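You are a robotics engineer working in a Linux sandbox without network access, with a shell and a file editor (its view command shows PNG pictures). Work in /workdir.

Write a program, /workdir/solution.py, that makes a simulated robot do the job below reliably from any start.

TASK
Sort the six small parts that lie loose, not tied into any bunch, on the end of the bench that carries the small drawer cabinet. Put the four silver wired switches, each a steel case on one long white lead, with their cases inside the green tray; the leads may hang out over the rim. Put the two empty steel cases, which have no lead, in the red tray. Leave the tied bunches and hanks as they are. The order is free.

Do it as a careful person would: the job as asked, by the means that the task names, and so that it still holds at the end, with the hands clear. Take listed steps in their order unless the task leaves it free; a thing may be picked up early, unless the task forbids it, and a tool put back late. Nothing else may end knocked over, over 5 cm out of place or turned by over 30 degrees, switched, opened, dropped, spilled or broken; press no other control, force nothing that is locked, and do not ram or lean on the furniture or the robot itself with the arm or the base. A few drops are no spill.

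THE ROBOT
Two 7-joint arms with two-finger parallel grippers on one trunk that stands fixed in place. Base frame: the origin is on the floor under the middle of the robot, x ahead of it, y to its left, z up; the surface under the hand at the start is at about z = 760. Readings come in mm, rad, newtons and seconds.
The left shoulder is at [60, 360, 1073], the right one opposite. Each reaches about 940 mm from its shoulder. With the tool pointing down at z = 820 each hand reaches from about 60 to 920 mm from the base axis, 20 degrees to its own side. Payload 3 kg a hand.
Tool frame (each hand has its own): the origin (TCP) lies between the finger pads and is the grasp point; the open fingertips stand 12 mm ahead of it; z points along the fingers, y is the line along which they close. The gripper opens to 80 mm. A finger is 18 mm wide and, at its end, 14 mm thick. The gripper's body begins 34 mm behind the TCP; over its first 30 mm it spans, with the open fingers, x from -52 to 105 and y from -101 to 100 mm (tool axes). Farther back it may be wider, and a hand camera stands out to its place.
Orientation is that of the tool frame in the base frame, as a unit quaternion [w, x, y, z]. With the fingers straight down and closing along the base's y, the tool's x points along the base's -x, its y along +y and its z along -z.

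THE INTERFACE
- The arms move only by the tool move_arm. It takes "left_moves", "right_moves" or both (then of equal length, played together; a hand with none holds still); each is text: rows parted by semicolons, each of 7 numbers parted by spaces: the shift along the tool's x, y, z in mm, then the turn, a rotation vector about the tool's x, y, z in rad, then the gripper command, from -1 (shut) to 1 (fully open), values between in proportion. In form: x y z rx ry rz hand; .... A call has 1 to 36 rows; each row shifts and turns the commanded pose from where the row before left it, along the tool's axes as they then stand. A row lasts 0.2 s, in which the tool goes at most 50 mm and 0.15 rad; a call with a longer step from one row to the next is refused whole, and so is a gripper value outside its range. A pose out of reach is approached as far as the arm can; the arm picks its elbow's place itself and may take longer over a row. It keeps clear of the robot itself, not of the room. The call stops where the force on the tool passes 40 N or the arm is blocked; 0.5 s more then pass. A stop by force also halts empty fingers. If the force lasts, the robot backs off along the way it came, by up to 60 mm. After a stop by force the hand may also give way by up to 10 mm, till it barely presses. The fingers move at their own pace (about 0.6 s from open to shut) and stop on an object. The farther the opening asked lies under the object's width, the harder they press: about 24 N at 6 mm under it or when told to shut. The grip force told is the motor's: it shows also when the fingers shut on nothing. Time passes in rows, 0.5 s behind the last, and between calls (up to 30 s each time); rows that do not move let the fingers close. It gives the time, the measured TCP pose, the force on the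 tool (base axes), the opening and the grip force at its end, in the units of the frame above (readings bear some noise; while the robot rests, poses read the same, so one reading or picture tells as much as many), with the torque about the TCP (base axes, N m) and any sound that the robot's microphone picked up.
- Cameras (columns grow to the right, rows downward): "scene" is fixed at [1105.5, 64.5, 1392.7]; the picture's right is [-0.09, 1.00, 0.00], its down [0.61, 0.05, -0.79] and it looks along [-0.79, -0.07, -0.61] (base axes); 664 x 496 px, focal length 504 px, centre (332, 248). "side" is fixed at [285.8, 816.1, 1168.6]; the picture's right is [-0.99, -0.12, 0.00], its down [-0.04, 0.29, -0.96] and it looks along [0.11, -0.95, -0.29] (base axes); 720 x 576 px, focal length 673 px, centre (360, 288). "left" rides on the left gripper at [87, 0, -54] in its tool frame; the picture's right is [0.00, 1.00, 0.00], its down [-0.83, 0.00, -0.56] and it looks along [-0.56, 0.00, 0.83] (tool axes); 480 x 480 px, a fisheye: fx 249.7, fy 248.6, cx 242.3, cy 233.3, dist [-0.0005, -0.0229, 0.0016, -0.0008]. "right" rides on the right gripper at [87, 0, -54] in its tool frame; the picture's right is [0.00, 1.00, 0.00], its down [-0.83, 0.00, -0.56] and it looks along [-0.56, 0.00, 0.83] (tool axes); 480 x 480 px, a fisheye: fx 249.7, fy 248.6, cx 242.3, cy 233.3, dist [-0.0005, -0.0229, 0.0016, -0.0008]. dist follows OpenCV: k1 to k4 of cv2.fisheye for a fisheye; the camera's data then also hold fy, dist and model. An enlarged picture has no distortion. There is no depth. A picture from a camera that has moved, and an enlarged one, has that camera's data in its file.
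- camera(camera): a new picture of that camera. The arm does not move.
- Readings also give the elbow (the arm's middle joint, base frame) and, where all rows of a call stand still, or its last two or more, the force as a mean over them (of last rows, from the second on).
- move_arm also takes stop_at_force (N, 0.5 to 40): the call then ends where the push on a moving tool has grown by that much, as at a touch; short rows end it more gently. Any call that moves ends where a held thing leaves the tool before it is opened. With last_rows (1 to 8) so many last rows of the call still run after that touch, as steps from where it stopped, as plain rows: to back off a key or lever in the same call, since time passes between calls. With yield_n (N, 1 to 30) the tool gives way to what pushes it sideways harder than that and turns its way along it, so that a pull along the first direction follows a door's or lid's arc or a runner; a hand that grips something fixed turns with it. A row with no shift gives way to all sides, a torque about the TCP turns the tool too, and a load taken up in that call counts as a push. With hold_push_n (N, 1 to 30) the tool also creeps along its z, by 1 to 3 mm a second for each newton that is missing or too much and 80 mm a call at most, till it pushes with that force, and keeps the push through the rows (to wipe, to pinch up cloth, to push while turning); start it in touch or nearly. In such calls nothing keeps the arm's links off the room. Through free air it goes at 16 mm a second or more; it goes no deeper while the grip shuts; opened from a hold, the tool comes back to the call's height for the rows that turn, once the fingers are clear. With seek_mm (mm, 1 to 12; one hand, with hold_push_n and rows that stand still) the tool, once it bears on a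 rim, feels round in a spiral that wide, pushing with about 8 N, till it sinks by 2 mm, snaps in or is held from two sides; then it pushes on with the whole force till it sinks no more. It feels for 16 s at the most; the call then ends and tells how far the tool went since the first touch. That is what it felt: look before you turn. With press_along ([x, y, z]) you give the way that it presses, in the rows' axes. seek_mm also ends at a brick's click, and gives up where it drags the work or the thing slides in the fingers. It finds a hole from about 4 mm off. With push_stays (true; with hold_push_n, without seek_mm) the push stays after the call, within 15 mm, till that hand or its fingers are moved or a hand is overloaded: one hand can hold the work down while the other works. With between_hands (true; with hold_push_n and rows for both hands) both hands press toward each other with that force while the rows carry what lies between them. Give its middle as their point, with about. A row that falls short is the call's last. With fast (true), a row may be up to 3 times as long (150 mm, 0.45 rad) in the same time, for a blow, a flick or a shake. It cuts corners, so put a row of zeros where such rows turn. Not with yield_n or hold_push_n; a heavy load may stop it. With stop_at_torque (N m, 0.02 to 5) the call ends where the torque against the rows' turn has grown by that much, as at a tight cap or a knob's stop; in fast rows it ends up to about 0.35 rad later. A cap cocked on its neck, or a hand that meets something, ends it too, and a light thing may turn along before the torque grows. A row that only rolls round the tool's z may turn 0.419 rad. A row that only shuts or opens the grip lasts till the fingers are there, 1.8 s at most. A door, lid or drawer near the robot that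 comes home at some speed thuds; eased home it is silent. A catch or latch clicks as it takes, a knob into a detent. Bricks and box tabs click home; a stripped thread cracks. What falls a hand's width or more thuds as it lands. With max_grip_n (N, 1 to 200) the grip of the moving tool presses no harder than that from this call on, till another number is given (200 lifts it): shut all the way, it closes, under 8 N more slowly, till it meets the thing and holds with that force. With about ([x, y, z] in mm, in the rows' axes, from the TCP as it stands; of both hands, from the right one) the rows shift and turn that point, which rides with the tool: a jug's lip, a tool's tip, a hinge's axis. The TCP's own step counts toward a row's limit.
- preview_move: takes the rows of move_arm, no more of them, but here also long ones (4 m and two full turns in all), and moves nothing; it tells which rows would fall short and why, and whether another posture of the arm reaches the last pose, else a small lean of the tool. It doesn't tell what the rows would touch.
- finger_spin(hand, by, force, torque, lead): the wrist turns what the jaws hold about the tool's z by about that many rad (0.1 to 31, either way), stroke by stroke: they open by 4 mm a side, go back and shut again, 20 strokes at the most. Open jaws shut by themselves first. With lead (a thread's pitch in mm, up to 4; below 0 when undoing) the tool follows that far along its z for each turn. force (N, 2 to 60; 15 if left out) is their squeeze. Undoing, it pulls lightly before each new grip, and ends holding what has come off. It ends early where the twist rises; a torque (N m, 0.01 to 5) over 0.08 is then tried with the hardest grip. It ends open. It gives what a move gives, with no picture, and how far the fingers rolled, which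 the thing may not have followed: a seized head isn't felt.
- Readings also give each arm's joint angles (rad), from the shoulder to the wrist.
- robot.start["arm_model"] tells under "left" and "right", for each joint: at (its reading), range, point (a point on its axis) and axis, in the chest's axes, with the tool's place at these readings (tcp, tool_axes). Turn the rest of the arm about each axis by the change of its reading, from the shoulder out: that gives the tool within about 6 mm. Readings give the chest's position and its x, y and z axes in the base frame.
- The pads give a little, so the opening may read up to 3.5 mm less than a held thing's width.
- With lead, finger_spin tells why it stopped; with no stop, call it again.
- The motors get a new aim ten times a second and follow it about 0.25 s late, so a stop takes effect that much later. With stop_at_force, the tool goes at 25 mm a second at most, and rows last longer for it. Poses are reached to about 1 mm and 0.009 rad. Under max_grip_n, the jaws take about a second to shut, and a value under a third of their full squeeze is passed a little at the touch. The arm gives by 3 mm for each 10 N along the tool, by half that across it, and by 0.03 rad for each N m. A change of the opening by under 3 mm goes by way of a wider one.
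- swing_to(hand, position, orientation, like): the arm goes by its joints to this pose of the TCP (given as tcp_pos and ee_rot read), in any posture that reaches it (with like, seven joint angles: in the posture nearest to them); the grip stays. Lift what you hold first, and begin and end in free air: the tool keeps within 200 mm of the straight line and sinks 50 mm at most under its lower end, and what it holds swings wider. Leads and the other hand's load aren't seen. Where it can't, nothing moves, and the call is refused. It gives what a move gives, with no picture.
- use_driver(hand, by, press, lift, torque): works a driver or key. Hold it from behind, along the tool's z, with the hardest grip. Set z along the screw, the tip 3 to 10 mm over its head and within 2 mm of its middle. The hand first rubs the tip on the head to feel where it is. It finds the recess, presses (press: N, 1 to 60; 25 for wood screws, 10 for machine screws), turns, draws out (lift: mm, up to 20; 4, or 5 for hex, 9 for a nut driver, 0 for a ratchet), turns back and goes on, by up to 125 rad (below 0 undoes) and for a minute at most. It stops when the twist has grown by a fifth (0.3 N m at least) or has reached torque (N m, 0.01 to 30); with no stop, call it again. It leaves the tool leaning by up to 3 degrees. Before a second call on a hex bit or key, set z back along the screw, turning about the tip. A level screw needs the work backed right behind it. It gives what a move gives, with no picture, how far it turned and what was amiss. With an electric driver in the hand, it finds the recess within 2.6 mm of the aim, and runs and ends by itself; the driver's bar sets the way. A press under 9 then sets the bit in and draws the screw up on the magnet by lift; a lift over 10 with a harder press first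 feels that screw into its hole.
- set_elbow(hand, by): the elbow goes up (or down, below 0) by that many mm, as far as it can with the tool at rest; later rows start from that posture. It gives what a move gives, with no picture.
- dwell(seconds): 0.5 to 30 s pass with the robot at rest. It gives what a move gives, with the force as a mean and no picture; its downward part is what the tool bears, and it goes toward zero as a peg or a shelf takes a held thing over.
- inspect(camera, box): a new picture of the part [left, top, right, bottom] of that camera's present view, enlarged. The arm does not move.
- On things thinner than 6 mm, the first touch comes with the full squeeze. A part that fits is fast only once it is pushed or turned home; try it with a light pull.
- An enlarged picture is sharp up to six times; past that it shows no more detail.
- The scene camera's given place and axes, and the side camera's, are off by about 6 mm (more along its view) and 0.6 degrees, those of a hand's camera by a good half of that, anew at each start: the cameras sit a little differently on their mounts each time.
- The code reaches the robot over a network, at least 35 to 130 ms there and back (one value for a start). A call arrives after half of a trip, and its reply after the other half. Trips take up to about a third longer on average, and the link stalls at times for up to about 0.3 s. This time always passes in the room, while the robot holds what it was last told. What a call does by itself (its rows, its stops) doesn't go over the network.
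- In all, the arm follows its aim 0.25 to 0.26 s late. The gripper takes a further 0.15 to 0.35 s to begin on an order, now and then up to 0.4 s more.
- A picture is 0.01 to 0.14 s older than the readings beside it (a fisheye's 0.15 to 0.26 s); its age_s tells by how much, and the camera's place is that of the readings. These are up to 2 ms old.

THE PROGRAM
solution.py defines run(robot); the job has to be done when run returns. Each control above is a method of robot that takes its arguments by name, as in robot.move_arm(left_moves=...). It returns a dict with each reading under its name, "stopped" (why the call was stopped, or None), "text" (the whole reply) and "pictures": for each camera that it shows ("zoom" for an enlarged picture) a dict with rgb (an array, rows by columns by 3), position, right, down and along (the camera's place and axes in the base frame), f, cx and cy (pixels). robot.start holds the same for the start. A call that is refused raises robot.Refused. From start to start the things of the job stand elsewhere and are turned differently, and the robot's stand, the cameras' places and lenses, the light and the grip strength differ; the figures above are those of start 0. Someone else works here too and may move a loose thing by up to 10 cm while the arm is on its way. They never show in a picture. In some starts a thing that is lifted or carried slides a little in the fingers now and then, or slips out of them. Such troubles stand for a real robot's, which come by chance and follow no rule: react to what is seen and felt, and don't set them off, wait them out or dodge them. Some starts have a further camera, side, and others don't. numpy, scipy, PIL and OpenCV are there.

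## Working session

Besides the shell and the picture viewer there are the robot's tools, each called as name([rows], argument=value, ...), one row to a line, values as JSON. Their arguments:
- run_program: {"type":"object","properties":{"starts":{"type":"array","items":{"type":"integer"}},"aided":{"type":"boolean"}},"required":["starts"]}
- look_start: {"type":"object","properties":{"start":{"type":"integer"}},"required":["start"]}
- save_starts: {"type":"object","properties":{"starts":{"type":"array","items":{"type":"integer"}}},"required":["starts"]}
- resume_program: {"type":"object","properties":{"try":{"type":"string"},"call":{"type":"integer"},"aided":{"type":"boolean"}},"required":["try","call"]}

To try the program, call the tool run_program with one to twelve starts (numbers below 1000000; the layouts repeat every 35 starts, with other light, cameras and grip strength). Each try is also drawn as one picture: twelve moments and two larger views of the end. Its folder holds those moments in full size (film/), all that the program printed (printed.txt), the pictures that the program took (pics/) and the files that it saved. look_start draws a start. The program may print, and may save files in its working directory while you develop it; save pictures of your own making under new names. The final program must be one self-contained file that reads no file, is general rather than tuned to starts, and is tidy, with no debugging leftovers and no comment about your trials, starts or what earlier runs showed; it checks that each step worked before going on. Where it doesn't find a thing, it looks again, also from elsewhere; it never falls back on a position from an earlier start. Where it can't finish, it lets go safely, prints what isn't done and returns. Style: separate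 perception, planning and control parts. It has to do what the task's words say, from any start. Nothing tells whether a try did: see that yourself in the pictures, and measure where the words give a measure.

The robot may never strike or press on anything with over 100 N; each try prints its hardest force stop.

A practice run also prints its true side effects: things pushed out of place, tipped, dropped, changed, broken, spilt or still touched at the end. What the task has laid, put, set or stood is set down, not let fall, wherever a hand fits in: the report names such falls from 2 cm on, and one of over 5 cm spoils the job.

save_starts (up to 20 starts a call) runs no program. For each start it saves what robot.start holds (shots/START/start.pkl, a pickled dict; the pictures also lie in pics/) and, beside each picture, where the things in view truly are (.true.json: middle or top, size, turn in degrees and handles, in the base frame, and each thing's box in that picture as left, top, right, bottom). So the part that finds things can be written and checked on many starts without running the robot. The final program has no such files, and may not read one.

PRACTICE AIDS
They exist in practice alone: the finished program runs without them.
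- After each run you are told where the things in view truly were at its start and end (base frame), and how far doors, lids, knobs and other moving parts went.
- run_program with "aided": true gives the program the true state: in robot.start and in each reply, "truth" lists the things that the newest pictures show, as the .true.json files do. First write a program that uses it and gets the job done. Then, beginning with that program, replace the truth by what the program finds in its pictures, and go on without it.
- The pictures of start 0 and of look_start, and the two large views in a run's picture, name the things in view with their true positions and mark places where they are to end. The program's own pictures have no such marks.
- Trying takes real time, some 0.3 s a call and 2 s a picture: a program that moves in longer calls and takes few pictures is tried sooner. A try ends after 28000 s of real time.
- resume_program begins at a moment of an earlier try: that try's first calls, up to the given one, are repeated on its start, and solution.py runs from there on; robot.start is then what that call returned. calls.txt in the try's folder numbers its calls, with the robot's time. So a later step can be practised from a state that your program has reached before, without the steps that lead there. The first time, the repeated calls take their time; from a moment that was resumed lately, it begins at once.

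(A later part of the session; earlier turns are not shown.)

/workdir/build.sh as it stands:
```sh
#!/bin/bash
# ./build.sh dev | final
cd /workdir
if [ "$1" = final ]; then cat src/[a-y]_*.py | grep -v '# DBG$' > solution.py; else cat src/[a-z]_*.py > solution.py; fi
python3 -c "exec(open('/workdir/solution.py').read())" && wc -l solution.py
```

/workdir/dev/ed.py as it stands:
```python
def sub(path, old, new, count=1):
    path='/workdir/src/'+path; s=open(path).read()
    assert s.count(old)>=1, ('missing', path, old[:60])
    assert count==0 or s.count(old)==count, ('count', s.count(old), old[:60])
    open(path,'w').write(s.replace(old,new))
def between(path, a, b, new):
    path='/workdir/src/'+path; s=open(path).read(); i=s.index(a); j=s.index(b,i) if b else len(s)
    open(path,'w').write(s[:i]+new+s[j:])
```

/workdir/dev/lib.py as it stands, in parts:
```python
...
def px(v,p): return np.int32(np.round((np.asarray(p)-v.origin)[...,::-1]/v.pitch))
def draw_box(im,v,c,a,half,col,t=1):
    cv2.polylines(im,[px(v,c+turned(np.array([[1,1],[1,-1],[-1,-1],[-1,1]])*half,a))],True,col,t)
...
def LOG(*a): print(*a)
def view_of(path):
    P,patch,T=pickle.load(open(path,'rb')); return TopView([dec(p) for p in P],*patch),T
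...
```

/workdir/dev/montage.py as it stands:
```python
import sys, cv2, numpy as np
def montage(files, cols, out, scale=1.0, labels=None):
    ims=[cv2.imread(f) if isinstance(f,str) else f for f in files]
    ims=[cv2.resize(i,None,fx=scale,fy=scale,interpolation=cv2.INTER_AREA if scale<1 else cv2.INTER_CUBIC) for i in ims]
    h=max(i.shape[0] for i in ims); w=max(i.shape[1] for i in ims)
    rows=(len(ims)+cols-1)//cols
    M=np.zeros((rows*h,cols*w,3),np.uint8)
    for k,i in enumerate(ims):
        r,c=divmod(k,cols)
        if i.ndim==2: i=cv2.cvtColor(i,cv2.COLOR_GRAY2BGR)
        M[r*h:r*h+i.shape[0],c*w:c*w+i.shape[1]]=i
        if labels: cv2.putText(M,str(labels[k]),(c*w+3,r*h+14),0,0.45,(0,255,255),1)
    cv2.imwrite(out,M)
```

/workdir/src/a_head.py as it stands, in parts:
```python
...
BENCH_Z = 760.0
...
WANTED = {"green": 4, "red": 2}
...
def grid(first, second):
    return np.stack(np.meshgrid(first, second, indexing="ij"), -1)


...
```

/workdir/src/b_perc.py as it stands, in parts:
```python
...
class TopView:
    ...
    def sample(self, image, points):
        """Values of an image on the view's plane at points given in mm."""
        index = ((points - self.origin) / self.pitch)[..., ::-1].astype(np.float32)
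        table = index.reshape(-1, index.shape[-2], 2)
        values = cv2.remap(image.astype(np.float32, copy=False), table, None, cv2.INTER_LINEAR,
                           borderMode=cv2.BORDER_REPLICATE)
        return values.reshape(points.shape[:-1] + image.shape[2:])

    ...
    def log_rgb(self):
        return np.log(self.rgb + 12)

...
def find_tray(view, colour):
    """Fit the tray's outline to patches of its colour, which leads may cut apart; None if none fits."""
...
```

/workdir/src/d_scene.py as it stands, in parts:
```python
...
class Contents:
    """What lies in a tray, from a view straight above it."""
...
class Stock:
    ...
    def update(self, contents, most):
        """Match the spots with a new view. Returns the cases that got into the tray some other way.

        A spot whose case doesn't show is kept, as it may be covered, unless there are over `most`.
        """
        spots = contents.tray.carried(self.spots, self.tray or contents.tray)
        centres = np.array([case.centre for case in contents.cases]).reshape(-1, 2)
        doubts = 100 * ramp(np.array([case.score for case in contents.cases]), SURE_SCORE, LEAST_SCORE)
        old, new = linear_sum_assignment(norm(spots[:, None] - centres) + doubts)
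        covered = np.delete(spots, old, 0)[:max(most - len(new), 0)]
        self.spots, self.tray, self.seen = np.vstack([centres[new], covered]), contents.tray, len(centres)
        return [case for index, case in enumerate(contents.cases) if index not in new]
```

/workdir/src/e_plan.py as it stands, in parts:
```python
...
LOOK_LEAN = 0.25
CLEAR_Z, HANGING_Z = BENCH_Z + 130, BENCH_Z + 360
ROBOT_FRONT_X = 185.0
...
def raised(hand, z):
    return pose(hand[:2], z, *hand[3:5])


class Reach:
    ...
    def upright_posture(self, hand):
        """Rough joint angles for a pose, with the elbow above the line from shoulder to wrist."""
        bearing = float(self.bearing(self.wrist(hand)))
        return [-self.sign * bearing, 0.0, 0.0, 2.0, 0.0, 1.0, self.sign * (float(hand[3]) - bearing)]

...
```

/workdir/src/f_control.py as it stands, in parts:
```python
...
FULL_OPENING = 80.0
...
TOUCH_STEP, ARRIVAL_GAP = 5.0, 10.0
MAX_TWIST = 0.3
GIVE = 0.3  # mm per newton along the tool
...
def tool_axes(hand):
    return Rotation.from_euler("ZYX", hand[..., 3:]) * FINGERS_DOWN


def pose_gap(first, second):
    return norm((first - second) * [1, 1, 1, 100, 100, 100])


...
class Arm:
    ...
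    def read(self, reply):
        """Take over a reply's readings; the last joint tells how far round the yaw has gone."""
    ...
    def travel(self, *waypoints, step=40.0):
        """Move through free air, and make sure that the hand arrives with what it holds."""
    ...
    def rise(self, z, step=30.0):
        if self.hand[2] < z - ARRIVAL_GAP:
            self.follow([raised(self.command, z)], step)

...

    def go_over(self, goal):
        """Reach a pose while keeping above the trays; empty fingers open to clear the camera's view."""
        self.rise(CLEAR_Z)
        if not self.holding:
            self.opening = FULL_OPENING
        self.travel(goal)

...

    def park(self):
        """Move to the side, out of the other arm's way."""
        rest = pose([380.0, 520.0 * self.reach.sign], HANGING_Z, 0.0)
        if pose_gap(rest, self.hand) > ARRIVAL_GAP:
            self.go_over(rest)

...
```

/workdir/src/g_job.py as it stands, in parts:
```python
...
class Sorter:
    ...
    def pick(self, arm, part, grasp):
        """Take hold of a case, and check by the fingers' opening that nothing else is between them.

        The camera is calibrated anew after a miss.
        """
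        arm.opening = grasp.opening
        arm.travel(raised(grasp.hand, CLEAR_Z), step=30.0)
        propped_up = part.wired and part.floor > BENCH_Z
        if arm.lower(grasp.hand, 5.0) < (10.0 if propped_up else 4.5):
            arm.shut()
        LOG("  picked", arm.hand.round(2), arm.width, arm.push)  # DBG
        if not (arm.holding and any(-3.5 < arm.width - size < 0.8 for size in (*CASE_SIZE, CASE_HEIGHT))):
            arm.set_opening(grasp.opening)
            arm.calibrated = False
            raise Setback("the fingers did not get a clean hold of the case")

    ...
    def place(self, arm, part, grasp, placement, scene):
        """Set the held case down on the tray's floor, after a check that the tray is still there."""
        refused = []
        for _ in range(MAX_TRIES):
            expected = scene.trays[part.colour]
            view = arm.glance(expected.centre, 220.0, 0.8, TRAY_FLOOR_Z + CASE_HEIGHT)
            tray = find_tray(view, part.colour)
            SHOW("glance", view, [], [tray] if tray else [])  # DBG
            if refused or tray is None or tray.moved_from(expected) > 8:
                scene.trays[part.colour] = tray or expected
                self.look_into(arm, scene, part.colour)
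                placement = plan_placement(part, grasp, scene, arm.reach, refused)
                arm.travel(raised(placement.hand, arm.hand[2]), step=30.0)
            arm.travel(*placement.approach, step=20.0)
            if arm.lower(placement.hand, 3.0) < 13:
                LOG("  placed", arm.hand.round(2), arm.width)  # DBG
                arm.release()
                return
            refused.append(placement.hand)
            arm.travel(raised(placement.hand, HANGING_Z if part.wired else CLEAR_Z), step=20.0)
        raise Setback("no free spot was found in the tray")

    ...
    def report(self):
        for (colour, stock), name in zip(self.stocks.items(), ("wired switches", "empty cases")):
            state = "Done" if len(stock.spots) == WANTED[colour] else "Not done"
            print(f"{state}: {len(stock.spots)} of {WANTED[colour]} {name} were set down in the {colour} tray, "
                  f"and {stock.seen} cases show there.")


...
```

resume_program(try="019_start49", call=1)

```text
start 49: the program ran to its end; ended at 436 s after 163 calls; force stops 0; side effects: none; picture: runs/023_start49/film.png
truly, at the start (base frame, mm): steel case middle [769.0, 30.0, 764.0], turned 102.0 degrees; red parts tray top [281.0, -18.0, 763.0], turned -161.0 degrees; steel case middle [423.0, -54.0, 764.0], turned 102.0 degrees; wired switch middle [411.0, 265.0, 764.0], turned 128.0 degrees; green parts tray top [284.0, 227.0, 763.0], turned -122.0 degrees; wired switch middle [473.0, -8.0, 764.0], turned -106.0 degrees; wired switch middle [454.0, 148.0, 764.0], turned -101.0 degrees; wired switch middle [562.0, 214.0, 764.0], turned 92.0 degrees; switch lead middle [391.0, 198.0, 797.0]; green cord middle [417.0, -620.0, 810.0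]; white sleeve bunch middle [439.0, -646.0, 817.0], turned -76.0 degrees; parts tray middle [284.0, 227.0, 780.0], turned -122.0 degrees; green cord middle [530.0, -590.0, 777.0]; long switch bunch middle [590.0, -592.0, 781.0], turned -90.0 degrees; switch lead middle [398.0, 100.0, 763.0]; long switch bunch middle [574.0, -482.0, 777.0], turned -90.0 degrees
truly, at the end (base frame, mm): steel case middle [769.0, 30.0, 764.0], turned 102.0 degrees; red parts tray top [281.0, -18.0, 763.0], turned -161.0 degrees; steel case middle [423.0, -54.0, 764.0], turned 102.0 degrees; wired switch middle [411.0, 265.0, 764.0], turned 128.0 degrees; green parts tray top [284.0, 227.0, 763.0], turned -122.0 degrees; wired switch middle [473.0, -8.0, 764.0], turned -106.0 degrees; wired switch middle [454.0, 148.0, 764.0], turned -101.0 degrees; wired switch middle [562.0, 214.0, 764.0], turned 92.0 degrees; green cord middle [417.0, -620.0, 810.0]; white sleeve bunch middle [439.0, -646.0, 817.0], turned -76.0 degrees; long switch bunch middle [574.0, -482.0, 777.0], turned -90.0 degrees; green cord middle [530.0, -590.0, 777.0]; long switch bunch middle [590.0, -592.0, 781.0], turned -90.0 degrees; long switch bunch middle [599.0, -399.0, 779.0], turned -90.0 degrees; long switch bunch middle [674.0, -550.0, 783.0], turned -90.0 degrees; green cord middle [614.0, -589.0, 774.0]
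truly, parts that move: third right small parts cabinet drawer slides from 0 (shut) to 125 (open) mm: 0 at the start, 0 to 0 on the way, 0 at the end
(-0.2 -0.7 -0.3) (-0.5 -0.6 0.0) E1.0s,0.5mm,0.5(-0.2 -0.7 -0.3) E1.0s,0.4mm,0.4(-0.5 -0.6 0.0)
right (561, 214) (0.4 1.0 0.6) 0.8 (0.3 0.5 1.1) (0.5 0.8 0.8) rest (-0.7 -0.6 0.2) 
right (411, 265) (0.4 1.0 0.8) 0.8 (0.2 0.6 1.3) (0.4 0.9 1.0) rest (-2.3 1.2 2.2) 
right (454, 148) (0.1 1.0 0.9) 1.8 (0.2 0.7 1.4) (0.3 1.0 1.1) rest (-2.2 1.3 2.2) 
right (561, 214) (0.2 1.1 0.9) 1.7 (0.2 0.7 1.4) (0.3 1.0 1.1) rest (-2.2 1.3 2.2) E6.5s,0.8mm,0.2(-0.5 -0.6 0.0)
right (411, 265) (0.5 0.9 0.6) 3.3 (0.3 0.5 1.2) (0.4 0.8 0.9) rest (-2.3 1.2 2.3) E6.1s,0.5mm,0.2(-0.5 -0.6 -0.0)
right (454, 148) (0.4 0.8 0.6) 1.5 (0.3 0.5 1.1) (0.5 0.8 0.8) rest (-0.7 -0.7 0.2) E1.0s,0.7mm,0.7(-0.7 -0.7 0.2)
right (473, -8) (-0.1 0.6 0.8) 2.5 (0.3 0.5 1.1) (0.4 0.8 0.9) rest (-2.3 1.2 2.2) E6.2s,0.6mm,0.3(-0.5 -0.6 0.0)
right (420, -54) (-0.1 0.4 0.6) 1.5 (0.3 0.5 1.1) (0.5 0.8 0.8) rest (-0.6 -0.6 0.1) E1.0s,0.1mm,0.1(-0.6 -0.6 0.2)
right (300, -100) (-0.4 -0.0 1.1) 0.9 (0.4 0.4 1.0) (0.5 0.8 0.8) rest (-0.6 -0.6 0.1) E1.1s,0.8mm,0.8(-0.6 -0.6 0.1)
left (561, 214) (0.2 0.5 0.1) 1.7 (0.4 -0.1 0.7) (0.6 0.4 0.6) rest (0.2 0.3 0.4) 
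left (411, 265) (-0.0 0.1 0.2) 2.6 (0.3 -0.1 0.9) (0.4 0.5 0.7) rest (0.1 0.3 0.6) 
left (454, 148) (-0.1 0.3 0.5) 2.3 (-0.2 -0.2 1.3) (-1.0 -0.6 2.2) rest (-1.8 -0.6 1.9) 
left (411, 265) (-1.6 -0.4 1.8) 3.3 (-0.5 -0.8 1.4) (-0.8 -0.9 1.9) rest (-1.7 -0.7 1.7) 
left (561, 214) (-1.9 -1.0 1.9) 3.7 (-0.6 -1.0 1.3) (-0.7 -1.1 1.8) rest (-1.7 -0.8 1.6) E6.0s,0.7mm,0.2(0.4 0.3 0.2)
left (411, 265) (0.1 0.1 0.1) 1.8 (0.5 -0.1 0.7) (0.6 0.4 0.5) rest (0.3 0.3 0.4) E2.8s,0.5mm,0.0(0.4 0.3 0.3)
left (454, 148) (0.2 0.3 0.2) 0.7 (0.4 -0.1 0.7) (0.6 0.4 0.6) rest (0.3 0.3 0.4) E2.8s,0.5mm,0.3(0.4 0.3 0.3)
left (411, 265) (0.1 0.1 0.1) 1.4 (0.5 -0.1 0.6) (0.6 0.4 0.5) rest (0.3 0.3 0.3) E1.8s,0.6mm,0.0(0.3 0.3 0.3)
left (760, -100) (0.4 1.0 0.5) SHORT (0.5 1.3 0.3) rest (0.5 0.3 0.1) E1.1s,1.3mm,1.3(0.5 0.3 0.1)
```

```bash
cd /workdir; cat > /tmp/e.py <<'E'
exec(open('/workdir/dev/ed.py').read())
between('f_control.py', '    def go_over(self, goal):', '    def park(self):', '''    def swing_upright(self, goal):
        """Make a wide move by the joints, since straight moves let the elbow creep sideways."""
        posture = self.reach.upright_posture(goal)
        if max(abs(self.joints[2]), abs(posture[0] - self.joints[0])) < MAX_TWIST:
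            return
        self.rise(SWING_Z)
        goal = raised(goal, max(goal[2], SWING_Z))
        with suppress(self.robot.Refused):
            self.read(self.robot.swing_to(hand=self.side, position=goal[:3].tolist(), like=posture,
                                          orientation=np.roll(tool_axes(goal).as_quat(), 1).tolist()))
            self.command = self.hand
        if pose_gap(goal, self.hand) > 3 or abs(self.joints[2]) > 0.4: LOG("   swing", self.side, goal.round(2), self.hand.round(2), self.joints)  # DBG

    def go_over(self, goal):
        """Reach a pose while keeping above the trays; empty fingers open to clear the camera's view."""
        self.rise(CLEAR_Z)
        if not self.holding:
            self.opening = FULL_OPENING
            self.swing_upright(goal)
        self.travel(goal)

''')
sub('f_control.py', 'MAX_TWIST = 0.3', 'MAX_TWIST = 0.6')
sub('e_plan.py', 'CLEAR_Z, HANGING_Z = BENCH_Z + 130, BENCH_Z + 360', 'CLEAR_Z, SWING_Z, HANGING_Z = BENCH_Z + 130, BENCH_Z + 200, BENCH_Z + 360')
sub('g_job.py', 'LOG("  placed", arm.hand.round(2), arm.width)', 'LOG("  placed", arm.hand.round(2), arm.width, arm.joints[:3])')
sub('g_job.py', 'LOG("  picked", arm.hand.round(2), arm.width, arm.push)', 'LOG("  picked", arm.hand.round(2), arm.width, arm.push, arm.joints[:3])')
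E
python3 /tmp/e.py; ./build.sh dev; cat dev/t11.py dev/t14.py dev/lib.py
```

```text
1333 solution.py
exec(open('/workdir/dev/lib.py').read())
# tray contents benchmark
np.set_printoptions(suppress=True,precision=2,linewidth=200)
ims=[];good=[];bad=[];n=0
for run in sorted(glob.glob('runs/'+sys.argv[1])):
    seen=set()
    for f in sorted(glob.glob(run+'/v*.pkl')):
        P,patch,T=pickle.load(open(f,'rb'))
        if patch[2]!=0.4: continue
        for t in T:
            if t['name'] in('red parts tray','green parts tray') and norm(np.array(t['top'][:2])-patch[0])<30:
                q=Tray(np.array(t['top'][:2]),np.radians(t['yaw']),1); col=t['name'].split()[0]
                C=[np.array(c['centre'][:2]) for c in T if c['name'] in('wired switch','steel case') and c['centre'][2]<810 and q.distance(np.array(c['centre'][:2]))<0]
                key=(col,len(C),tuple(np.round(np.sum(C,0)/6)) if C else 0)
                if key in seen: continue
                seen.add(key); n+=1
                v=TopView([dec(p) for p in P],*patch); tr=find_tray(v,col); K=Contents(v,tr)
                left=list(K.cases); miss=0
                for c in C:
                    m=min(left,key=lambda p:norm(p.centre-c),default=None)
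                    if m and norm(m.centre-c)<12: left.remove(m); good.append(m.score)
                    else: miss+=1
                bad+=[p.score for p in left]
                if (miss or any(p.score>.36 for p in left) or any(p.score<.5 for p in K.cases if p not in left)) and len(ims)<40:
                    print(f[5:-4],col,len(C),'miss',miss,'false',[round(p.score,2) for p in left],[round(p.score,2) for p in K.cases])
                    im=canvas(v,1.5); ins=tr.distance(v.points)<-7; st=CaseFinder(v,ins).steel
                    for p in K.cases: draw_box(im,v,p.centre,p.angle,p.size/2,(0,0,255) if p in left else (0,255,255))
                    pts=tr.centre+grid(*[np.linspace(-75,75,220)]*2)
                    ims+=[v.sample(im,pts).astype(np.uint8),np.repeat(v.sample(st*255,pts)[...,None],3,2).astype(np.uint8)]
print(n,'good',np.percentile(good,[0,2,5,10,50]),'bad',len(bad),np.sort(bad)[-12:])
montage(ims[:40],8,'view/a.png')
exec(open('/workdir/dev/lib.py').read())
ims=[]
for run in sorted(glob.glob('runs/'+sys.argv[1])):
    for f in sorted(glob.glob(run+'/v*.pkl'))[-2:]:
        v,T=view_of(f)
        for col in WANTED:
            tr=find_tray(v,col)
            if tr is None: continue
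            K=Contents(v,tr)
            if len(K.cases)==WANTED[col]: continue
            im=canvas(v,1.5); st=CaseFinder(v,tr.distance(v.points)<-7).steel
            for p in K.cases: draw_box(im,v,p.centre,p.angle,p.size/2,(0,255,255))
            pts=tr.centre+grid(*[np.linspace(-85,85,300)]*2)
            ims+=[v.sample(im,pts).astype(np.uint8),np.repeat(v.sample(st*255,pts)[...,None],3,2).astype(np.uint8)]
montage(ims,6,'view/a.png')
import sys, pickle, glob, time; sys.path.insert(0,'/workdir/dev')
from montage import montage
for _f in sorted(glob.glob('/workdir/src/[a-y]_*.py')): exec(compile(open(_f).read(),_f,'exec'))
def dec(z):
    z=dict(z); z['rgb']=cv2.imdecode(z['png'],1); return z
KS=[1,2,3,4,5,6,7,8,9,10,13,14,15,16,17]
def load(k): return pickle.load(open(f'/workdir/data/s{k}.pkl','rb'))
def survey_of(d): return TopView([dec(d['tiles'][i]) for i in (4,1,3,5,7,0,2,6,8)],np.array([490.,10]),np.array([330.,370]),0.5,CASE_TOP_Z)
def canvas(v,g=1.0): return np.clip(v.rgb[...,::-1]*g,0,255).astype(np.uint8).copy()
def px(v,p): return np.int32(np.round((np.asarray(p)-v.origin)[...,::-1]/v.pitch))
def draw_box(im,v,c,a,half,col,t=1):
    cv2.polylines(im,[px(v,c+turned(np.array([[1,1],[1,-1],[-1,-1],[-1,1]])*half,a))],True,col,t)
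DEBUG=False
def cached(k):
    t,dd=pickle.load(open(f'/tmp/c/{k}.pkl','rb')); v=TopView.__new__(TopView); v.__dict__.update(dd)
    v.rgb=v.rgb.astype(np.float32); v.whiteness=v.whiteness.astype(np.float32)
    v.points=v.origin+grid(*(np.arange(n)*v.pitch for n in v.seen.shape)); return t,v
def LOG(*a): print(*a)
def view_of(path):
    P,patch,T=pickle.load(open(path,'rb')); return TopView([dec(p) for p in P],*patch),T
CASE_TOP_Z=768.
def crops(pattern='*'):
    for fn in sorted(glob.glob('/workdir/data/crops_%s.pkl'%pattern)):
        for f,t,dd in pickle.load(open(fn,'rb')):
            v=TopView.__new__(TopView); v.__dict__.update(dd); v.rgb=v.rgb.astype(np.float32)
            v.points=v.origin+grid(*(np.arange(n)*v.pitch for n in v.seen.shape)); yield f,t,v
```

```bash
cd /workdir; cat > dev/t15.py <<'E'
exec(open('/workdir/dev/lib.py').read())
ims=[]
for run in sorted(glob.glob('runs/01[3689]*')):
    for f in sorted(glob.glob(run+'/v*.pkl'))[-2:]:
        v,T=view_of(f)
        for col in ['green']:
            tr=find_tray(v,col)
            if tr is None: continue
            K=Contents(v,tr)
            if len(K.cases)==WANTED[col]: continue
            im=np.clip((v.log_rgb[...,::-1]-2.5)*95,0,255).astype(np.uint8).copy()
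            for p in K.cases: draw_box(im,v,p.centre,p.angle,p.size/2,(0,255,255))
            for c in T:
                if c['name']=='wired switch': cv2.circle(im,tuple(px(v,np.array(c['centre'][:2])).tolist()),2,(0,0,255),-1)
            pts=tr.centre+grid(*[np.linspace(-75,75,330)]*2)
            ims+=[v.sample(im,pts).astype(np.uint8)]; print(f,end=' ')
montage(ims,5,'view/a.png')
E
python3 dev/t15.py
```

```text
runs/013_start11/v047.pkl    tray error 3.5
   tray error 3.5
   tray error 3.5
runs/013_start15/v047.pkl    tray error 3.5
runs/013_start2/v058.pkl    tray error 3.5
runs/013_start4/v050.pkl    tray error 3.5
   tray error 3.5
runs/016_start17/v047.pkl    tray error 3.5
runs/016_start18/v050.pkl    tray error 3.5
   tray error 3.5
runs/016_start35/v046.pkl    tray error 3.5
   tray error 3.5
   tray error 3.5
runs/016_start41/v048.pkl    tray error 3.5
   tray error 3.5
   tray error 3.5
runs/018_start39/v052.pkl    tray error 3.5
   tray error 3.5
   tray error 3.5
   tray error 3.5
runs/018_start45/v046.pkl    tray error 3.5
runs/018_start46/v046.pkl    tray error 3.5
runs/019_start47/v047.pkl    tray error 3.5
   tray error 3.5
runs/019_start49/v055.pkl    tray error 3.5
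runs/019_start50/v047.pkl    tray error 3.5
   tray error 3.5
   tray error 3.5
   tray error 3.5
   tray error 3.5
```

View /workdir/view/a.png

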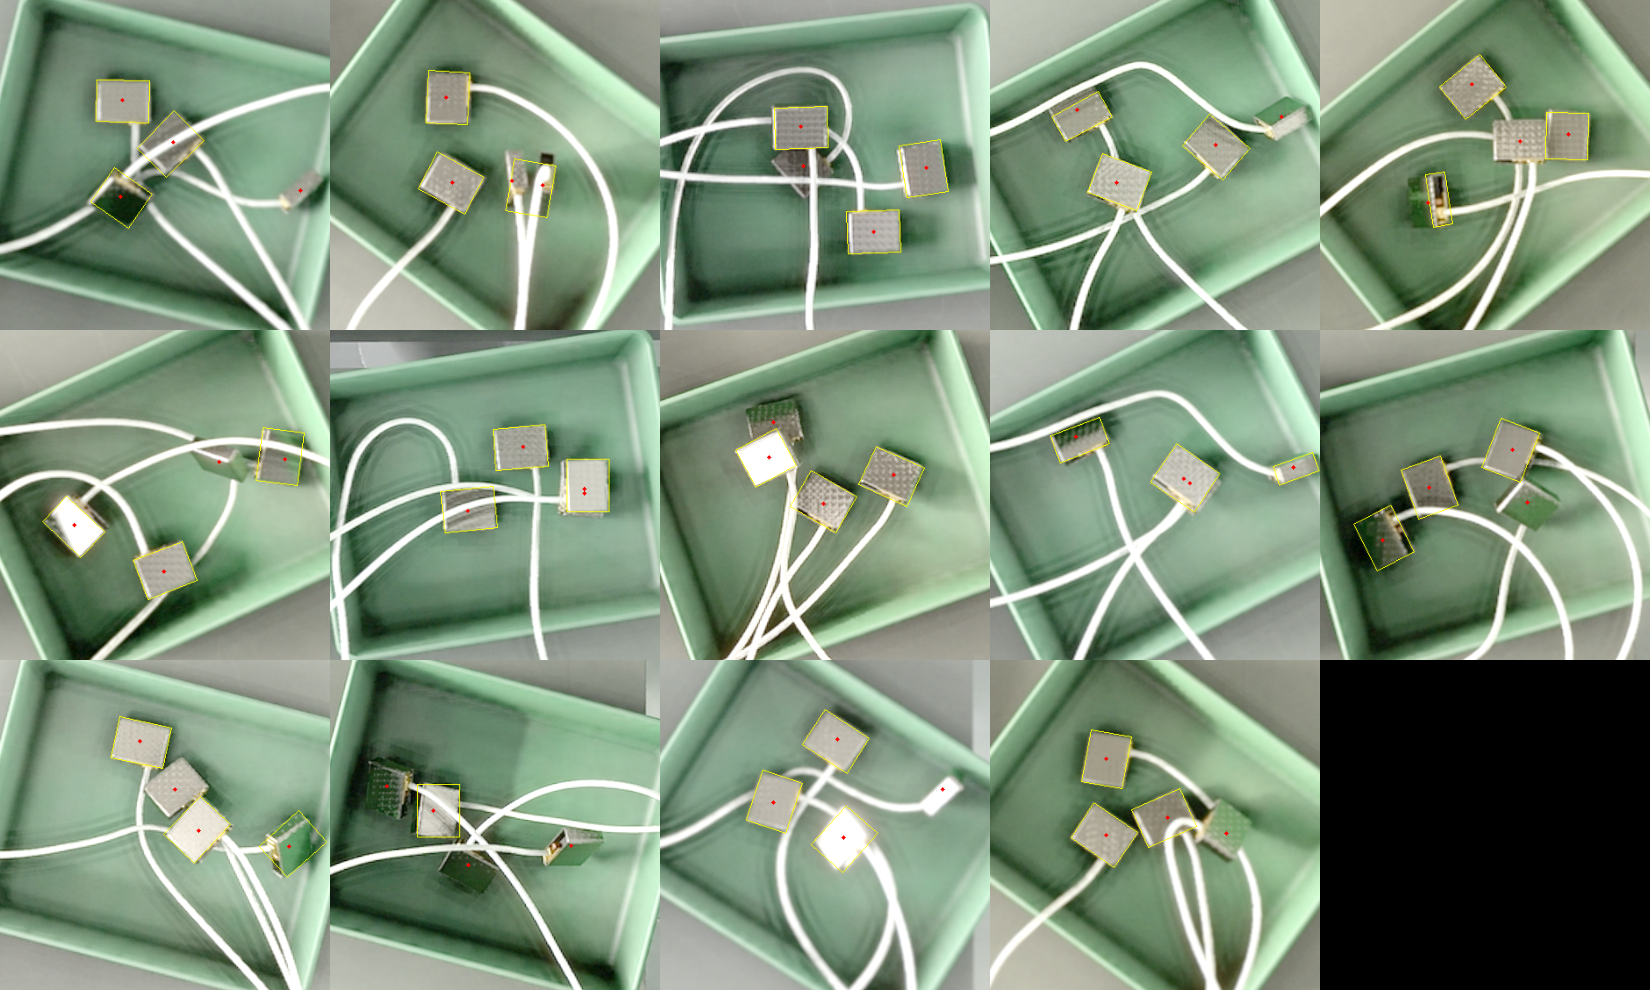

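```bash
cd /workdir; cat > /tmp/e.py <<'E'
exec(open('/workdir/dev/ed.py').read())
sub('d_scene.py', 'contents.tray, len(centres)', 'contents.tray, len(new)')
sub('g_job.py', '''were set down in the {colour} tray, "
                  f"and {stock.seen} cases show there.")''', '''were set down in the {colour} tray; "
                  f"the last look made out {stock.seen} of them.")''')
E
python3 /tmp/e.py; ./build.sh dev; rm -rf runs/02[0-3]* runs/017*
```

```text
1333 solution.py
```

run_program(starts=[70,71,72,78,80,82,84,88], aided=true)

```text
start 70: the program ran to its end; ended at 426 s after 274 calls; force stops 0; side effects: none; picture: runs/024_start70/film.png
truly, at the start (base frame, mm): steel case middle [415.0, -118.0, 764.0], turned -118.0 degrees; red parts tray top [267.0, -118.0, 763.0], turned -116.0 degrees; steel case middle [731.0, -63.0, 764.0], turned 84.0 degrees; wired switch middle [406.0, -41.0, 764.0], turned 20.0 degrees; green parts tray top [260.0, 74.0, 763.0], turned 99.0 degrees; wired switch middle [548.0, -74.0, 764.0], turned 140.0 degrees; wired switch middle [437.0, 164.0, 764.0], turned 150.0 degrees; wired switch middle [507.0, 90.0, 766.0], turned 21.0 degrees; switch lead middle [523.0, -254.0, 771.0]; long switch bunch middle [607.0, -393.0, 780.0], turned -90.0 degrees; switch lead middle [387.0, -137.0, 762.0]; thin green wire hank middle [721.0, -338.0, 772.0], turned -90.0 degrees; long switch bunch middle [704.0, -458.0, 786.0], turned -90.0 degrees; long switch bunch middle [599.0, -499.0, 779.0], turned -90.0 degrees; switch lead middle [448.0, 226.0, 713.0]; switch lead middle [442.0, -14.0, 763.0]
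truly, at the end (base frame, mm): steel case middle [246.0, -113.0, 768.0], turned -119.0 degrees; red parts tray top [268.0, -117.0, 763.0], turned -116.0 degrees; steel case middle [290.0, -136.0, 768.0], turned 59.0 degrees; wired switch middle [275.0, 59.0, 771.0], turned 91.0 degrees; green parts tray top [260.0, 74.0, 763.0], turned 99.0 degrees; wired switch middle [260.0, 117.0, 775.0], turned 174.0 degrees; wired switch middle [250.0, 103.0, 770.0], turned -152.0 degrees; wired switch middle [236.0, 53.0, 770.0], turned -81.0 degrees; switch lead middle [357.0, -31.0, 786.0]; parts tray middle [268.0, -117.0, 780.0], turned -116.0 degrees; switch lead middle [354.0, 27.0, 785.0]; switch lead middle [402.0, 20.0, 786.0]; green cord middle [417.0, -720.0, 810.0]; long switch bunch middle [574.0, -582.0, 777.0], turned -90.0 degrees; long switch bunch middle [599.0, -499.0, 779.0], turned -90.0 degrees; white sleeve bunch middle [439.0, -746.0, 817.0], turned -76.0 degrees
truly, parts that move: second right small parts cabinet drawer slides from 0 (shut) to 125 (open) mm: 0 at the start, 0 to 0 on the way, 0 at the end; top right small parts cabinet drawer slides from 0 (shut) to 125 (open) mm: 0 at the start, 0 to 0 on the way, 0 at the end; second third small parts cabinet drawer slides from 0 (shut) to 125 (open) mm: 0 at the start, 0 to 0 on the way, 0 at the end; top third small parts cabinet drawer slides from 0 (shut) to 125 (open) mm: 0 at the start, 0 to 0 on the way, 0 at the end; third right small parts cabinet drawer slides from 0 (shut) to 125 (open) mm: 0 at the start, 0 to 0 on the way, 0 at the end; third third small parts cabinet drawer slides from 0 (shut) to 125 (open) mm: 0 at the start, 0 to 0 on the way, 0 at the end; bottom right small parts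 cabinet drawer slides from 0 (shut) to 125 (open) mm: 0 at the start, 0 to 0 on the way, 0 at the end; bottom third small parts cabinet drawer slides from 0 (shut) to 125 (open) mm: 0 at the start, 0 to 0 on the way, 0 at the end
Done: 4 of 4 wired switches were set down in the green tray; the last look made out 4 of them.
Done: 2 of 2 empty cases were set down in the red tray; the last look made out 2 of them.

start 71: the program ran to its end; ended at 391 s after 240 calls; force stops 1, the hardest at 40 N; side effects: none; picture: runs/024_start71/film.png
truly, at the start (base frame, mm): steel case middle [618.0, -22.0, 764.0], turned -158.0 degrees; red parts tray top [326.0, -103.0, 763.0], turned 26.0 degrees; steel case middle [493.0, -221.0, 764.0], turned -118.0 degrees; wired switch middle [564.0, 172.0, 764.0], turned 148.0 degrees; green parts tray top [301.0, 112.0, 763.0], turned -129.0 degrees; wired switch middle [570.0, 11.0, 764.0], turned -54.0 degrees; wired switch middle [559.0, -75.0, 764.0], turned -17.0 degrees; wired switch middle [484.0, -139.0, 764.0], turned 159.0 degrees; switch lead middle [433.0, -301.0, 800.0]; long switch bunch middle [607.0, -393.0, 780.0], turned -90.0 degrees; switch lead middle [563.0, -5.0, 764.0]; switch lead middle [574.0, -124.0, 765.0]; long switch bunch middle [599.0, -499.0, 779.0], turned -90.0 degrees; long switch bunch middle [704.0, -458.0, 786.0], turned -90.0 degrees; thin green wire hank middle [721.0, -338.0, 772.0], turned -90.0 degrees; switch lead middle [702.0, -49.0, 765.0]
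truly, at the end (base frame, mm): steel case middle [329.0, -121.0, 768.0], turned 22.0 degrees; red parts tray top [326.0, -103.0, 763.0], turned 26.0 degrees; steel case middle [313.0, -88.0, 768.0], turned -158.0 degrees; wired switch middle [288.0, 145.0, 771.0], turned -135.0 degrees; green parts tray top [300.0, 113.0, 763.0], turned -130.0 degrees; wired switch middle [319.0, 78.0, 774.0], turned 52.0 degrees; wired switch middle [270.0, 86.0, 769.0], turned -44.0 degrees; wired switch middle [305.0, 109.0, 769.0], turned -50.0 degrees; parts tray middle [326.0, -103.0, 780.0], turned 26.0 degrees; green cord middle [417.0, -720.0, 810.0]; switch lead middle [412.0, 53.0, 783.0]; long switch bunch middle [574.0, -582.0, 777.0], turned -90.0 degrees; long switch bunch middle [599.0, -499.0, 779.0], turned -90.0 degrees; white sleeve bunch middle [439.0, -746.0, 817.0], turned -76.0 degrees; switch lead middle [456.0, 95.0, 783.0]; switch lead middle [444.0, 115.0, 783.0]
truly, parts that move: third third small parts cabinet drawer slides from 0 (shut) to 125 (open) mm: 0 at the start, 0 to 0 on the way, 0 at the end; second third small parts cabinet drawer slides from 0 (shut) to 125 (open) mm: 0 at the start, 0 to 0 on the way, 0 at the end
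Done: 4 of 4 wired switches were set down in the green tray; the last look made out 4 of them.
Done: 2 of 2 empty cases were set down in the red tray; the last look made out 2 of them.

start 72: the program ran to its end; ended at 432 s after 303 calls; force stops 0; side effects: none; picture: runs/024_start72/film.png
truly, at the start (base frame, mm): steel case middle [622.0, -62.0, 764.0], turned -179.0 degrees; red parts tray top [335.0, -11.0, 763.0], turned -5.0 degrees; steel case middle [530.0, 8.0, 764.0], turned 53.0 degrees; wired switch middle [568.0, 211.0, 764.0], turned -168.0 degrees; green parts tray top [335.0, 176.0, 763.0], turned -84.0 degrees; wired switch middle [474.0, 56.0, 764.0], turned 78.0 degrees; wired switch middle [228.0, 141.0, 764.0], turned -25.0 degrees; wired switch middle [544.0, 102.0, 766.0], turned 159.0 degrees; switch lead middle [491.0, -67.0, 776.0]; switch lead middle [452.0, -85.0, 767.0]; long switch bunch middle [607.0, -293.0, 780.0], turned -90.0 degrees; switch lead middle [574.0, 26.0, 763.0]; thin green wire hank middle [721.0, -238.0, 772.0], turned -90.0 degrees; long switch bunch middle [704.0, -358.0, 786.0], turned -90.0 degrees; parts tray middle [335.0, -11.0, 780.0], turned -5.0 degrees; long switch bunch middle [599.0, -399.0, 779.0], turned -90.0 degrees
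truly, at the end (base frame, mm): steel case middle [336.0, -35.0, 768.0], turned 171.0 degrees; red parts tray top [335.0, -11.0, 763.0], turned -5.0 degrees; steel case middle [343.0, 15.0, 768.0], turned -13.0 degrees; wired switch middle [344.0, 175.0, 784.0], turned -4.0 degrees; green parts tray top [335.0, 176.0, 763.0], turned -83.0 degrees; wired switch middle [366.0, 191.0, 771.0], turned 84.0 degrees; wired switch middle [319.0, 142.0, 768.0], turned 21.0 degrees; wired switch middle [334.0, 199.0, 770.0], turned -179.0 degrees; switch lead middle [354.0, 21.0, 797.0]; green cord middle [417.0, -620.0, 810.0]; switch lead middle [377.0, 62.0, 793.0]; white sleeve bunch middle [439.0, -646.0, 817.0], turned -76.0 degrees; switch lead middle [392.0, 82.0, 790.0]; parts tray middle [335.0, -11.0, 780.0], turned -5.0 degrees; long switch bunch middle [574.0, -482.0, 777.0], turned -90.0 degrees; green cord middle [530.0, -590.0, 777.0]
Looking again: no part lies where one was seen.
Done: 4 of 4 wired switches were set down in the green tray; the last look made out 3 of them.
Done: 2 of 2 empty cases were set down in the red tray; the last look made out 2 of them.

start 78: the program ran to its end; ended at 376 s after 236 calls; force stops 0; side effects: none; picture: runs/024_start78/film.png
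truly, at the start (base frame, mm): steel case middle [746.0, 155.0, 764.0], turned 125.0 degrees; red parts tray top [374.0, -2.0, 763.0], turned -77.0 degrees; steel case middle [765.0, 45.0, 764.0], turned -23.0 degrees; wired switch middle [548.0, 114.0, 764.0], turned -113.0 degrees; green parts tray top [375.0, 224.0, 763.0], turned -39.0 degrees; wired switch middle [627.0, 18.0, 764.0], turned 68.0 degrees; wired switch middle [550.0, 188.0, 764.0], turned -49.0 degrees; wired switch middle [520.0, -40.0, 764.0], turned -162.0 degrees; switch lead middle [585.0, -198.0, 781.0]; switch lead middle [566.0, -100.0, 769.0]; switch lead middle [585.0, -40.0, 766.0]; long switch bunch middle [657.0, -293.0, 780.0], turned -90.0 degrees; parts tray middle [374.0, -2.0, 780.0], turned -77.0 degrees; thin green wire hank middle [771.0, -238.0, 772.0], turned -90.0 degrees; parts tray middle [375.0, 224.0, 780.0], turned -39.0 degrees; long switch bunch middle [754.0, -358.0, 786.0], turned -90.0 degrees
truly, at the end (base frame, mm): steel case middle [352.0, -9.0, 768.0], turned 101.0 degrees; red parts tray top [374.0, -2.0, 763.0], turned -77.0 degrees; steel case middle [395.0, -4.0, 768.0], turned -79.0 degrees; wired switch middle [413.0, 194.0, 768.0], turned 55.0 degrees; green parts tray top [375.0, 224.0, 763.0], turned -39.0 degrees; wired switch middle [366.0, 243.0, 779.0], turned 147.0 degrees; wired switch middle [342.0, 212.0, 768.0], turned -40.0 degrees; wired switch middle [383.0, 216.0, 772.0], turned -127.0 degrees; green cord middle [467.0, -620.0, 810.0]; white sleeve bunch middle [489.0, -646.0, 817.0], turned -76.0 degrees; parts tray middle [374.0, -2.0, 780.0], turned -77.0 degrees; switch lead middle [466.0, 149.0, 786.0]; switch lead middle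 [535.0, 134.0, 784.0]; switch lead middle [438.0, 163.0, 781.0]; long switch bunch middle [624.0, -482.0, 777.0], turned -90.0 degrees; green cord middle [580.0, -590.0, 777.0]
truly, parts that move: third second small parts cabinet drawer slides from 0 (shut) to 125 (open) mm: 0 at the start, 0 to 0 on the way, 0 at the end; second second small parts cabinet drawer slides from 0 (shut) to 125 (open) mm: 0 at the start, 0 to 0 on the way, 0 at the end; third third small parts cabinet drawer slides from 0 (shut) to 125 (open) mm: 0 at the start, 0 to 0 on the way, 0 at the end; second third small parts cabinet drawer slides from 0 (shut) to 125 (open) mm: 0 at the start, 0 to 0 on the way, 0 at the end; bottom third small parts cabinet drawer slides from 0 (shut) to 125 (open) mm: 0 at the start, 0 to 0 on the way, 0 at the end; bottom second small parts cabinet drawer slides from 0 (shut) to 125 (open) mm: 0 at the start, 0 to 0 on the way, 0 at the end
Done: 4 of 4 wired switches were set down in the green tray; the last look made out 4 of them.
Done: 2 of 2 empty cases were set down in the red tray; the last look made out 2 of them.

start 80: the program ran to its end; ended at 469 s after 320 calls; force stops 0; side effects: none; picture: runs/024_start80/film.png
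truly, at the start (base frame, mm): steel case middle [629.0, 36.0, 764.0], turned 1.0 degrees; red parts tray top [317.0, -5.0, 763.0], turned 2.0 degrees; steel case middle [589.0, 21.0, 764.0], turned -122.0 degrees; wired switch middle [483.0, 72.0, 764.0], turned -84.0 degrees; green parts tray top [306.0, 177.0, 763.0], turned 106.0 degrees; wired switch middle [519.0, 213.0, 764.0], turned 4.0 degrees; wired switch middle [475.0, -88.0, 764.0], turned -30.0 degrees; wired switch middle [568.0, 91.0, 765.0], turned 24.0 degrees; thin green wire hank middle [721.0, -288.0, 772.0], turned -90.0 degrees; switch lead middle [550.0, -108.0, 763.0]; switch lead middle [492.0, 232.0, 746.0]; long switch bunch middle [607.0, -343.0, 780.0], turned -90.0 degrees; switch lead middle [576.0, 196.0, 761.0]; switch lead middle [529.0, -46.0, 763.0]; long switch bunch middle [704.0, -408.0, 786.0], turned -90.0 degrees; parts tray middle [306.0, 177.0, 780.0], turned 106.0 degrees
truly, at the end (base frame, mm): steel case middle [309.0, -33.0, 768.0], turned -86.0 degrees; red parts tray top [317.0, -5.0, 763.0], turned 2.0 degrees; steel case middle [328.0, 24.0, 768.0], turned -176.0 degrees; wired switch middle [290.0, 198.0, 773.0], turned -27.0 degrees; green parts tray top [306.0, 177.0, 763.0], turned 106.0 degrees; wired switch middle [316.0, 131.0, 772.0], turned 16.0 degrees; wired switch middle [306.0, 152.0, 768.0], turned 18.0 degrees; wired switch middle [313.0, 183.0, 770.0], turned -120.0 degrees; green cord middle [417.0, -670.0, 810.0]; switch lead middle [380.0, 124.0, 792.0]; parts tray middle [317.0, -5.0, 780.0], turned 2.0 degrees; white sleeve bunch middle [439.0, -696.0, 817.0], turned -76.0 degrees; switch lead middle [466.0, 96.0, 779.0]; long switch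 bunch middle [574.0, -532.0, 777.0], turned -90.0 degrees; switch lead middle [415.0, 175.0, 783.0]; long switch bunch middle [599.0, -449.0, 779.0], turned -90.0 degrees
Done: 4 of 4 wired switches were set down in the green tray; the last look made out 3 of them.
Done: 2 of 2 empty cases were set down in the red tray; the last look made out 2 of them.

start 82: the program ran to its end; ended at 418 s after 273 calls; force stops 0; side effects: none; picture: runs/024_start82/film.png
truly, at the start (base frame, mm): steel case middle [673.0, 1.0, 764.0], turned -65.0 degrees; red parts tray top [315.0, -17.0, 763.0], turned -176.0 degrees; steel case middle [633.0, 124.0, 764.0], turned 87.0 degrees; wired switch middle [461.0, 168.0, 764.0], turned -66.0 degrees; green parts tray top [334.0, 226.0, 763.0], turned 75.0 degrees; wired switch middle [527.0, 24.0, 764.0], turned -122.0 degrees; wired switch middle [464.0, 58.0, 764.0], turned 155.0 degrees; wired switch middle [611.0, 218.0, 764.0], turned 97.0 degrees; switch lead middle [444.0, 186.0, 797.0]; switch lead middle [474.0, -121.0, 767.0]; parts tray middle [315.0, -17.0, 780.0], turned -176.0 degrees; parts tray middle [334.0, 226.0, 780.0], turned 75.0 degrees; switch lead middle [566.0, -138.0, 773.0]; switch lead middle [515.0, 80.0, 763.0]; long switch bunch middle [657.0, -292.0, 780.0], turned -90.0 degrees
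truly, at the end (base frame, mm): steel case middle [303.0, -45.0, 768.0], turned 3.0 degrees; red parts tray top [313.0, -18.0, 763.0], turned -176.0 degrees; steel case middle [314.0, 11.0, 768.0], turned 3.0 degrees; wired switch middle [323.0, 200.0, 770.0], turned 15.0 degrees; green parts tray top [334.0, 227.0, 763.0], turned 75.0 degrees; wired switch middle [340.0, 236.0, 769.0], turned -50.0 degrees; wired switch middle [347.0, 267.0, 771.0], turned 171.0 degrees; wired switch middle [284.0, 226.0, 779.0], turned 83.0 degrees; green cord middle [467.0, -620.0, 810.0]; white sleeve bunch middle [489.0, -646.0, 817.0], turned -76.0 degrees; switch lead middle [414.0, 107.0, 786.0]; parts tray middle [313.0, -18.0, 780.0], turned -176.0 degrees; switch lead middle [468.0, 180.0, 794.0]; long switch bunch middle [624.0, -482.0, 777.0], turned -90.0 degrees; green cord middle [580.0, -590.0, 777.0]; long switch bunch middle [640.0, -592.0, 781.0], turned -90.0 degrees
Done: 4 of 4 wired switches were set down in the green tray; the last look made out 4 of them.
Done: 2 of 2 empty cases were set down in the red tray; the last look made out 2 of them.

start 84: the program ran to its end; ended at 487 s after 320 calls; force stops 0; side effects: none; picture: runs/024_start84/film.png
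truly, at the start (base frame, mm): steel case middle [769.0, 30.0, 764.0], turned 102.0 degrees; red parts tray top [281.0, -18.0, 763.0], turned -161.0 degrees; steel case middle [423.0, -54.0, 764.0], turned 102.0 degrees; wired switch middle [411.0, 265.0, 764.0], turned 128.0 degrees; green parts tray top [284.0, 227.0, 763.0], turned -122.0 degrees; wired switch middle [473.0, -8.0, 764.0], turned -106.0 degrees; wired switch middle [454.0, 148.0, 764.0], turned -101.0 degrees; wired switch middle [562.0, 214.0, 764.0], turned 92.0 degrees; switch lead middle [544.0, -156.0, 771.0]; long switch bunch middle [607.0, -293.0, 780.0], turned -90.0 degrees; switch lead middle [464.0, 7.0, 764.0]; thin green wire hank middle [721.0, -238.0, 772.0], turned -90.0 degrees; long switch bunch middle [704.0, -358.0, 786.0], turned -90.0 degrees; long switch bunch middle [599.0, -399.0, 779.0], turned -90.0 degrees; parts tray middle [281.0, -18.0, 780.0], turned -161.0 degrees; switch lead middle [391.0, 197.0, 797.0]
truly, at the end (base frame, mm): steel case middle [268.0, 1.0, 768.0], turned 15.0 degrees; red parts tray top [281.0, -18.0, 763.0], turned -161.0 degrees; steel case middle [284.0, -41.0, 768.0], turned 16.0 degrees; wired switch middle [254.0, 236.0, 771.0], turned -124.0 degrees; green parts tray top [284.0, 227.0, 763.0], turned -122.0 degrees; wired switch middle [296.0, 241.0, 779.0], turned -24.0 degrees; wired switch middle [264.0, 197.0, 772.0], turned -8.0 degrees; wired switch middle [274.0, 219.0, 774.0], turned -30.0 degrees; green cord middle [417.0, -620.0, 810.0]; white sleeve bunch middle [439.0, -646.0, 817.0], turned -76.0 degrees; parts tray middle [281.0, -18.0, 780.0], turned -161.0 degrees; long switch bunch middle [574.0, -482.0, 777.0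], turned -90.0 degrees; green cord middle [530.0, -590.0, 777.0]; long switch bunch middle [590.0, -592.0, 781.0], turned -90.0 degrees; switch lead middle [382.0, 177.0, 782.0]; switch lead middle [450.0, 184.0, 794.0]
truly, parts that move: third second small parts cabinet drawer slides from 0 (shut) to 125 (open) mm: 0 at the start, 0 to 0 on the way, 0 at the end; second second small parts cabinet drawer slides from 0 (shut) to 125 (open) mm: 0 at the start, 0 to 0 on the way, 0 at the end; third third small parts cabinet drawer slides from 0 (shut) to 125 (open) mm: 0 at the start, 0 to 0 on the way, 0 at the end; second third small parts cabinet drawer slides from 0 (shut) to 125 (open) mm: 0 at the start, 0 to 0 on the way, 0 at the end; bottom second small parts cabinet drawer slides from 0 (shut) to 125 (open) mm: 0 at the start, 0 to 0 on the way, 0 at the end; top second small parts cabinet drawer slides from 0 (shut) to 125 (open) mm: 0 at the start, 0 to 0 on the way, 0 at the end; bottom third small parts cabinet drawer slides from 0 (shut) to 125 (open) mm: 0 at the start, 0 to 0 on the way, 0 at the end; top third small parts cabinet drawer slides from 0 (shut) to 125 (open) mm: 0 at the start, 0 to 0 on the way, 0 at the end
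Done: 4 of 4 wired switches were set down in the green tray; the last look made out 2 of them.
Done: 2 of 2 empty cases were set down in the red tray; the last look made out 2 of them.

start 88: the program ran to its end; ended at 404 s after 256 calls; force stops 0; side effects: none; picture: runs/024_start88/film.png
truly, at the start (base frame, mm): steel case middle [428.0, -144.0, 764.0], turned 92.0 degrees; red parts tray top [322.0, -107.0, 763.0], turned 69.0 degrees; steel case middle [813.0, -139.0, 764.0], turned 41.0 degrees; wired switch middle [506.0, -26.0, 764.0], turned -6.0 degrees; green parts tray top [327.0, 107.0, 763.0], turned -66.0 degrees; wired switch middle [572.0, 143.0, 764.0], turned 172.0 degrees; wired switch middle [453.0, 170.0, 764.0], turned -132.0 degrees; wired switch middle [438.0, 67.0, 766.0], turned -177.0 degrees; parts tray middle [327.0, 107.0, 780.0], turned -66.0 degrees; thin green wire hank middle [721.0, -337.0, 772.0], turned -90.0 degrees; long switch bunch middle [607.0, -392.0, 780.0], turned -90.0 degrees; long switch bunch middle [704.0, -458.0, 786.0], turned -90.0 degrees; switch lead middle [491.0, -2.0, 763.0]; long switch bunch middle [599.0, -499.0, 779.0], turned -90.0 degrees; switch lead middle [550.0, -44.0, 763.0]; switch lead middle [457.0, -106.0, 774.0]
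truly, at the end (base frame, mm): steel case middle [355.0, -108.0, 768.0], turned 67.0 degrees; red parts tray top [322.0, -107.0, 763.0], turned 69.0 degrees; steel case middle [289.0, -107.0, 768.0], turned 68.0 degrees; wired switch middle [358.0, 121.0, 772.0], turned 107.0 degrees; green parts tray top [327.0, 107.0, 763.0], turned -66.0 degrees; wired switch middle [316.0, 136.0, 770.0], turned -179.0 degrees; wired switch middle [344.0, 72.0, 771.0], turned 44.0 degrees; wired switch middle [297.0, 109.0, 769.0], turned -149.0 degrees; switch lead middle [316.0, -48.0, 795.0]; switch lead middle [396.0, -36.0, 785.0]; parts tray middle [322.0, -107.0, 780.0], turned 69.0 degrees; green cord middle [417.0, -720.0, 810.0]; long switch bunch middle [574.0, -582.0, 777.0], turned -90.0 degrees; switch lead middle [403.0, 68.0, 780.0]; long switch bunch middle [599.0, -499.0, 779.0], turned -90.0 degrees; white sleeve bunch middle [439.0, -746.0, 817.0], turned -76.0 degrees
truly, parts that move: second right small parts cabinet drawer slides from 0 (shut) to 125 (open) mm: 0 at the start, 0 to 0 on the way, 0 at the end; top right small parts cabinet drawer slides from 0 (shut) to 125 (open) mm: 0 at the start, 0 to 0 on the way, 0 at the end; third right small parts cabinet drawer slides from 0 (shut) to 125 (open) mm: 0 at the start, 0 to 0 on the way, 0 at the end; second third small parts cabinet drawer slides from 0 (shut) to 125 (open) mm: 0 at the start, 0 to 0 on the way, 0 at the end; top third small parts cabinet drawer slides from 0 (shut) to 125 (open) mm: 0 at the start, 0 to 0 on the way, 0 at the end; third third small parts cabinet drawer slides from 0 (shut) to 125 (open) mm: 0 at the start, 0 to 0 on the way, 0 at the end; bottom right small parts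 cabinet drawer slides from 0 (shut) to 125 (open) mm: 0 at the start, 0 to 0 on the way, 0 at the end; bottom third small parts cabinet drawer slides from 0 (shut) to 125 (open) mm: 0 at the start, 0 to 0 on the way, 0 at the end
Done: 4 of 4 wired switches were set down in the green tray; the last look made out 4 of them.
Done: 2 of 2 empty cases were set down in the red tray; the last look made out 2 of them.
```

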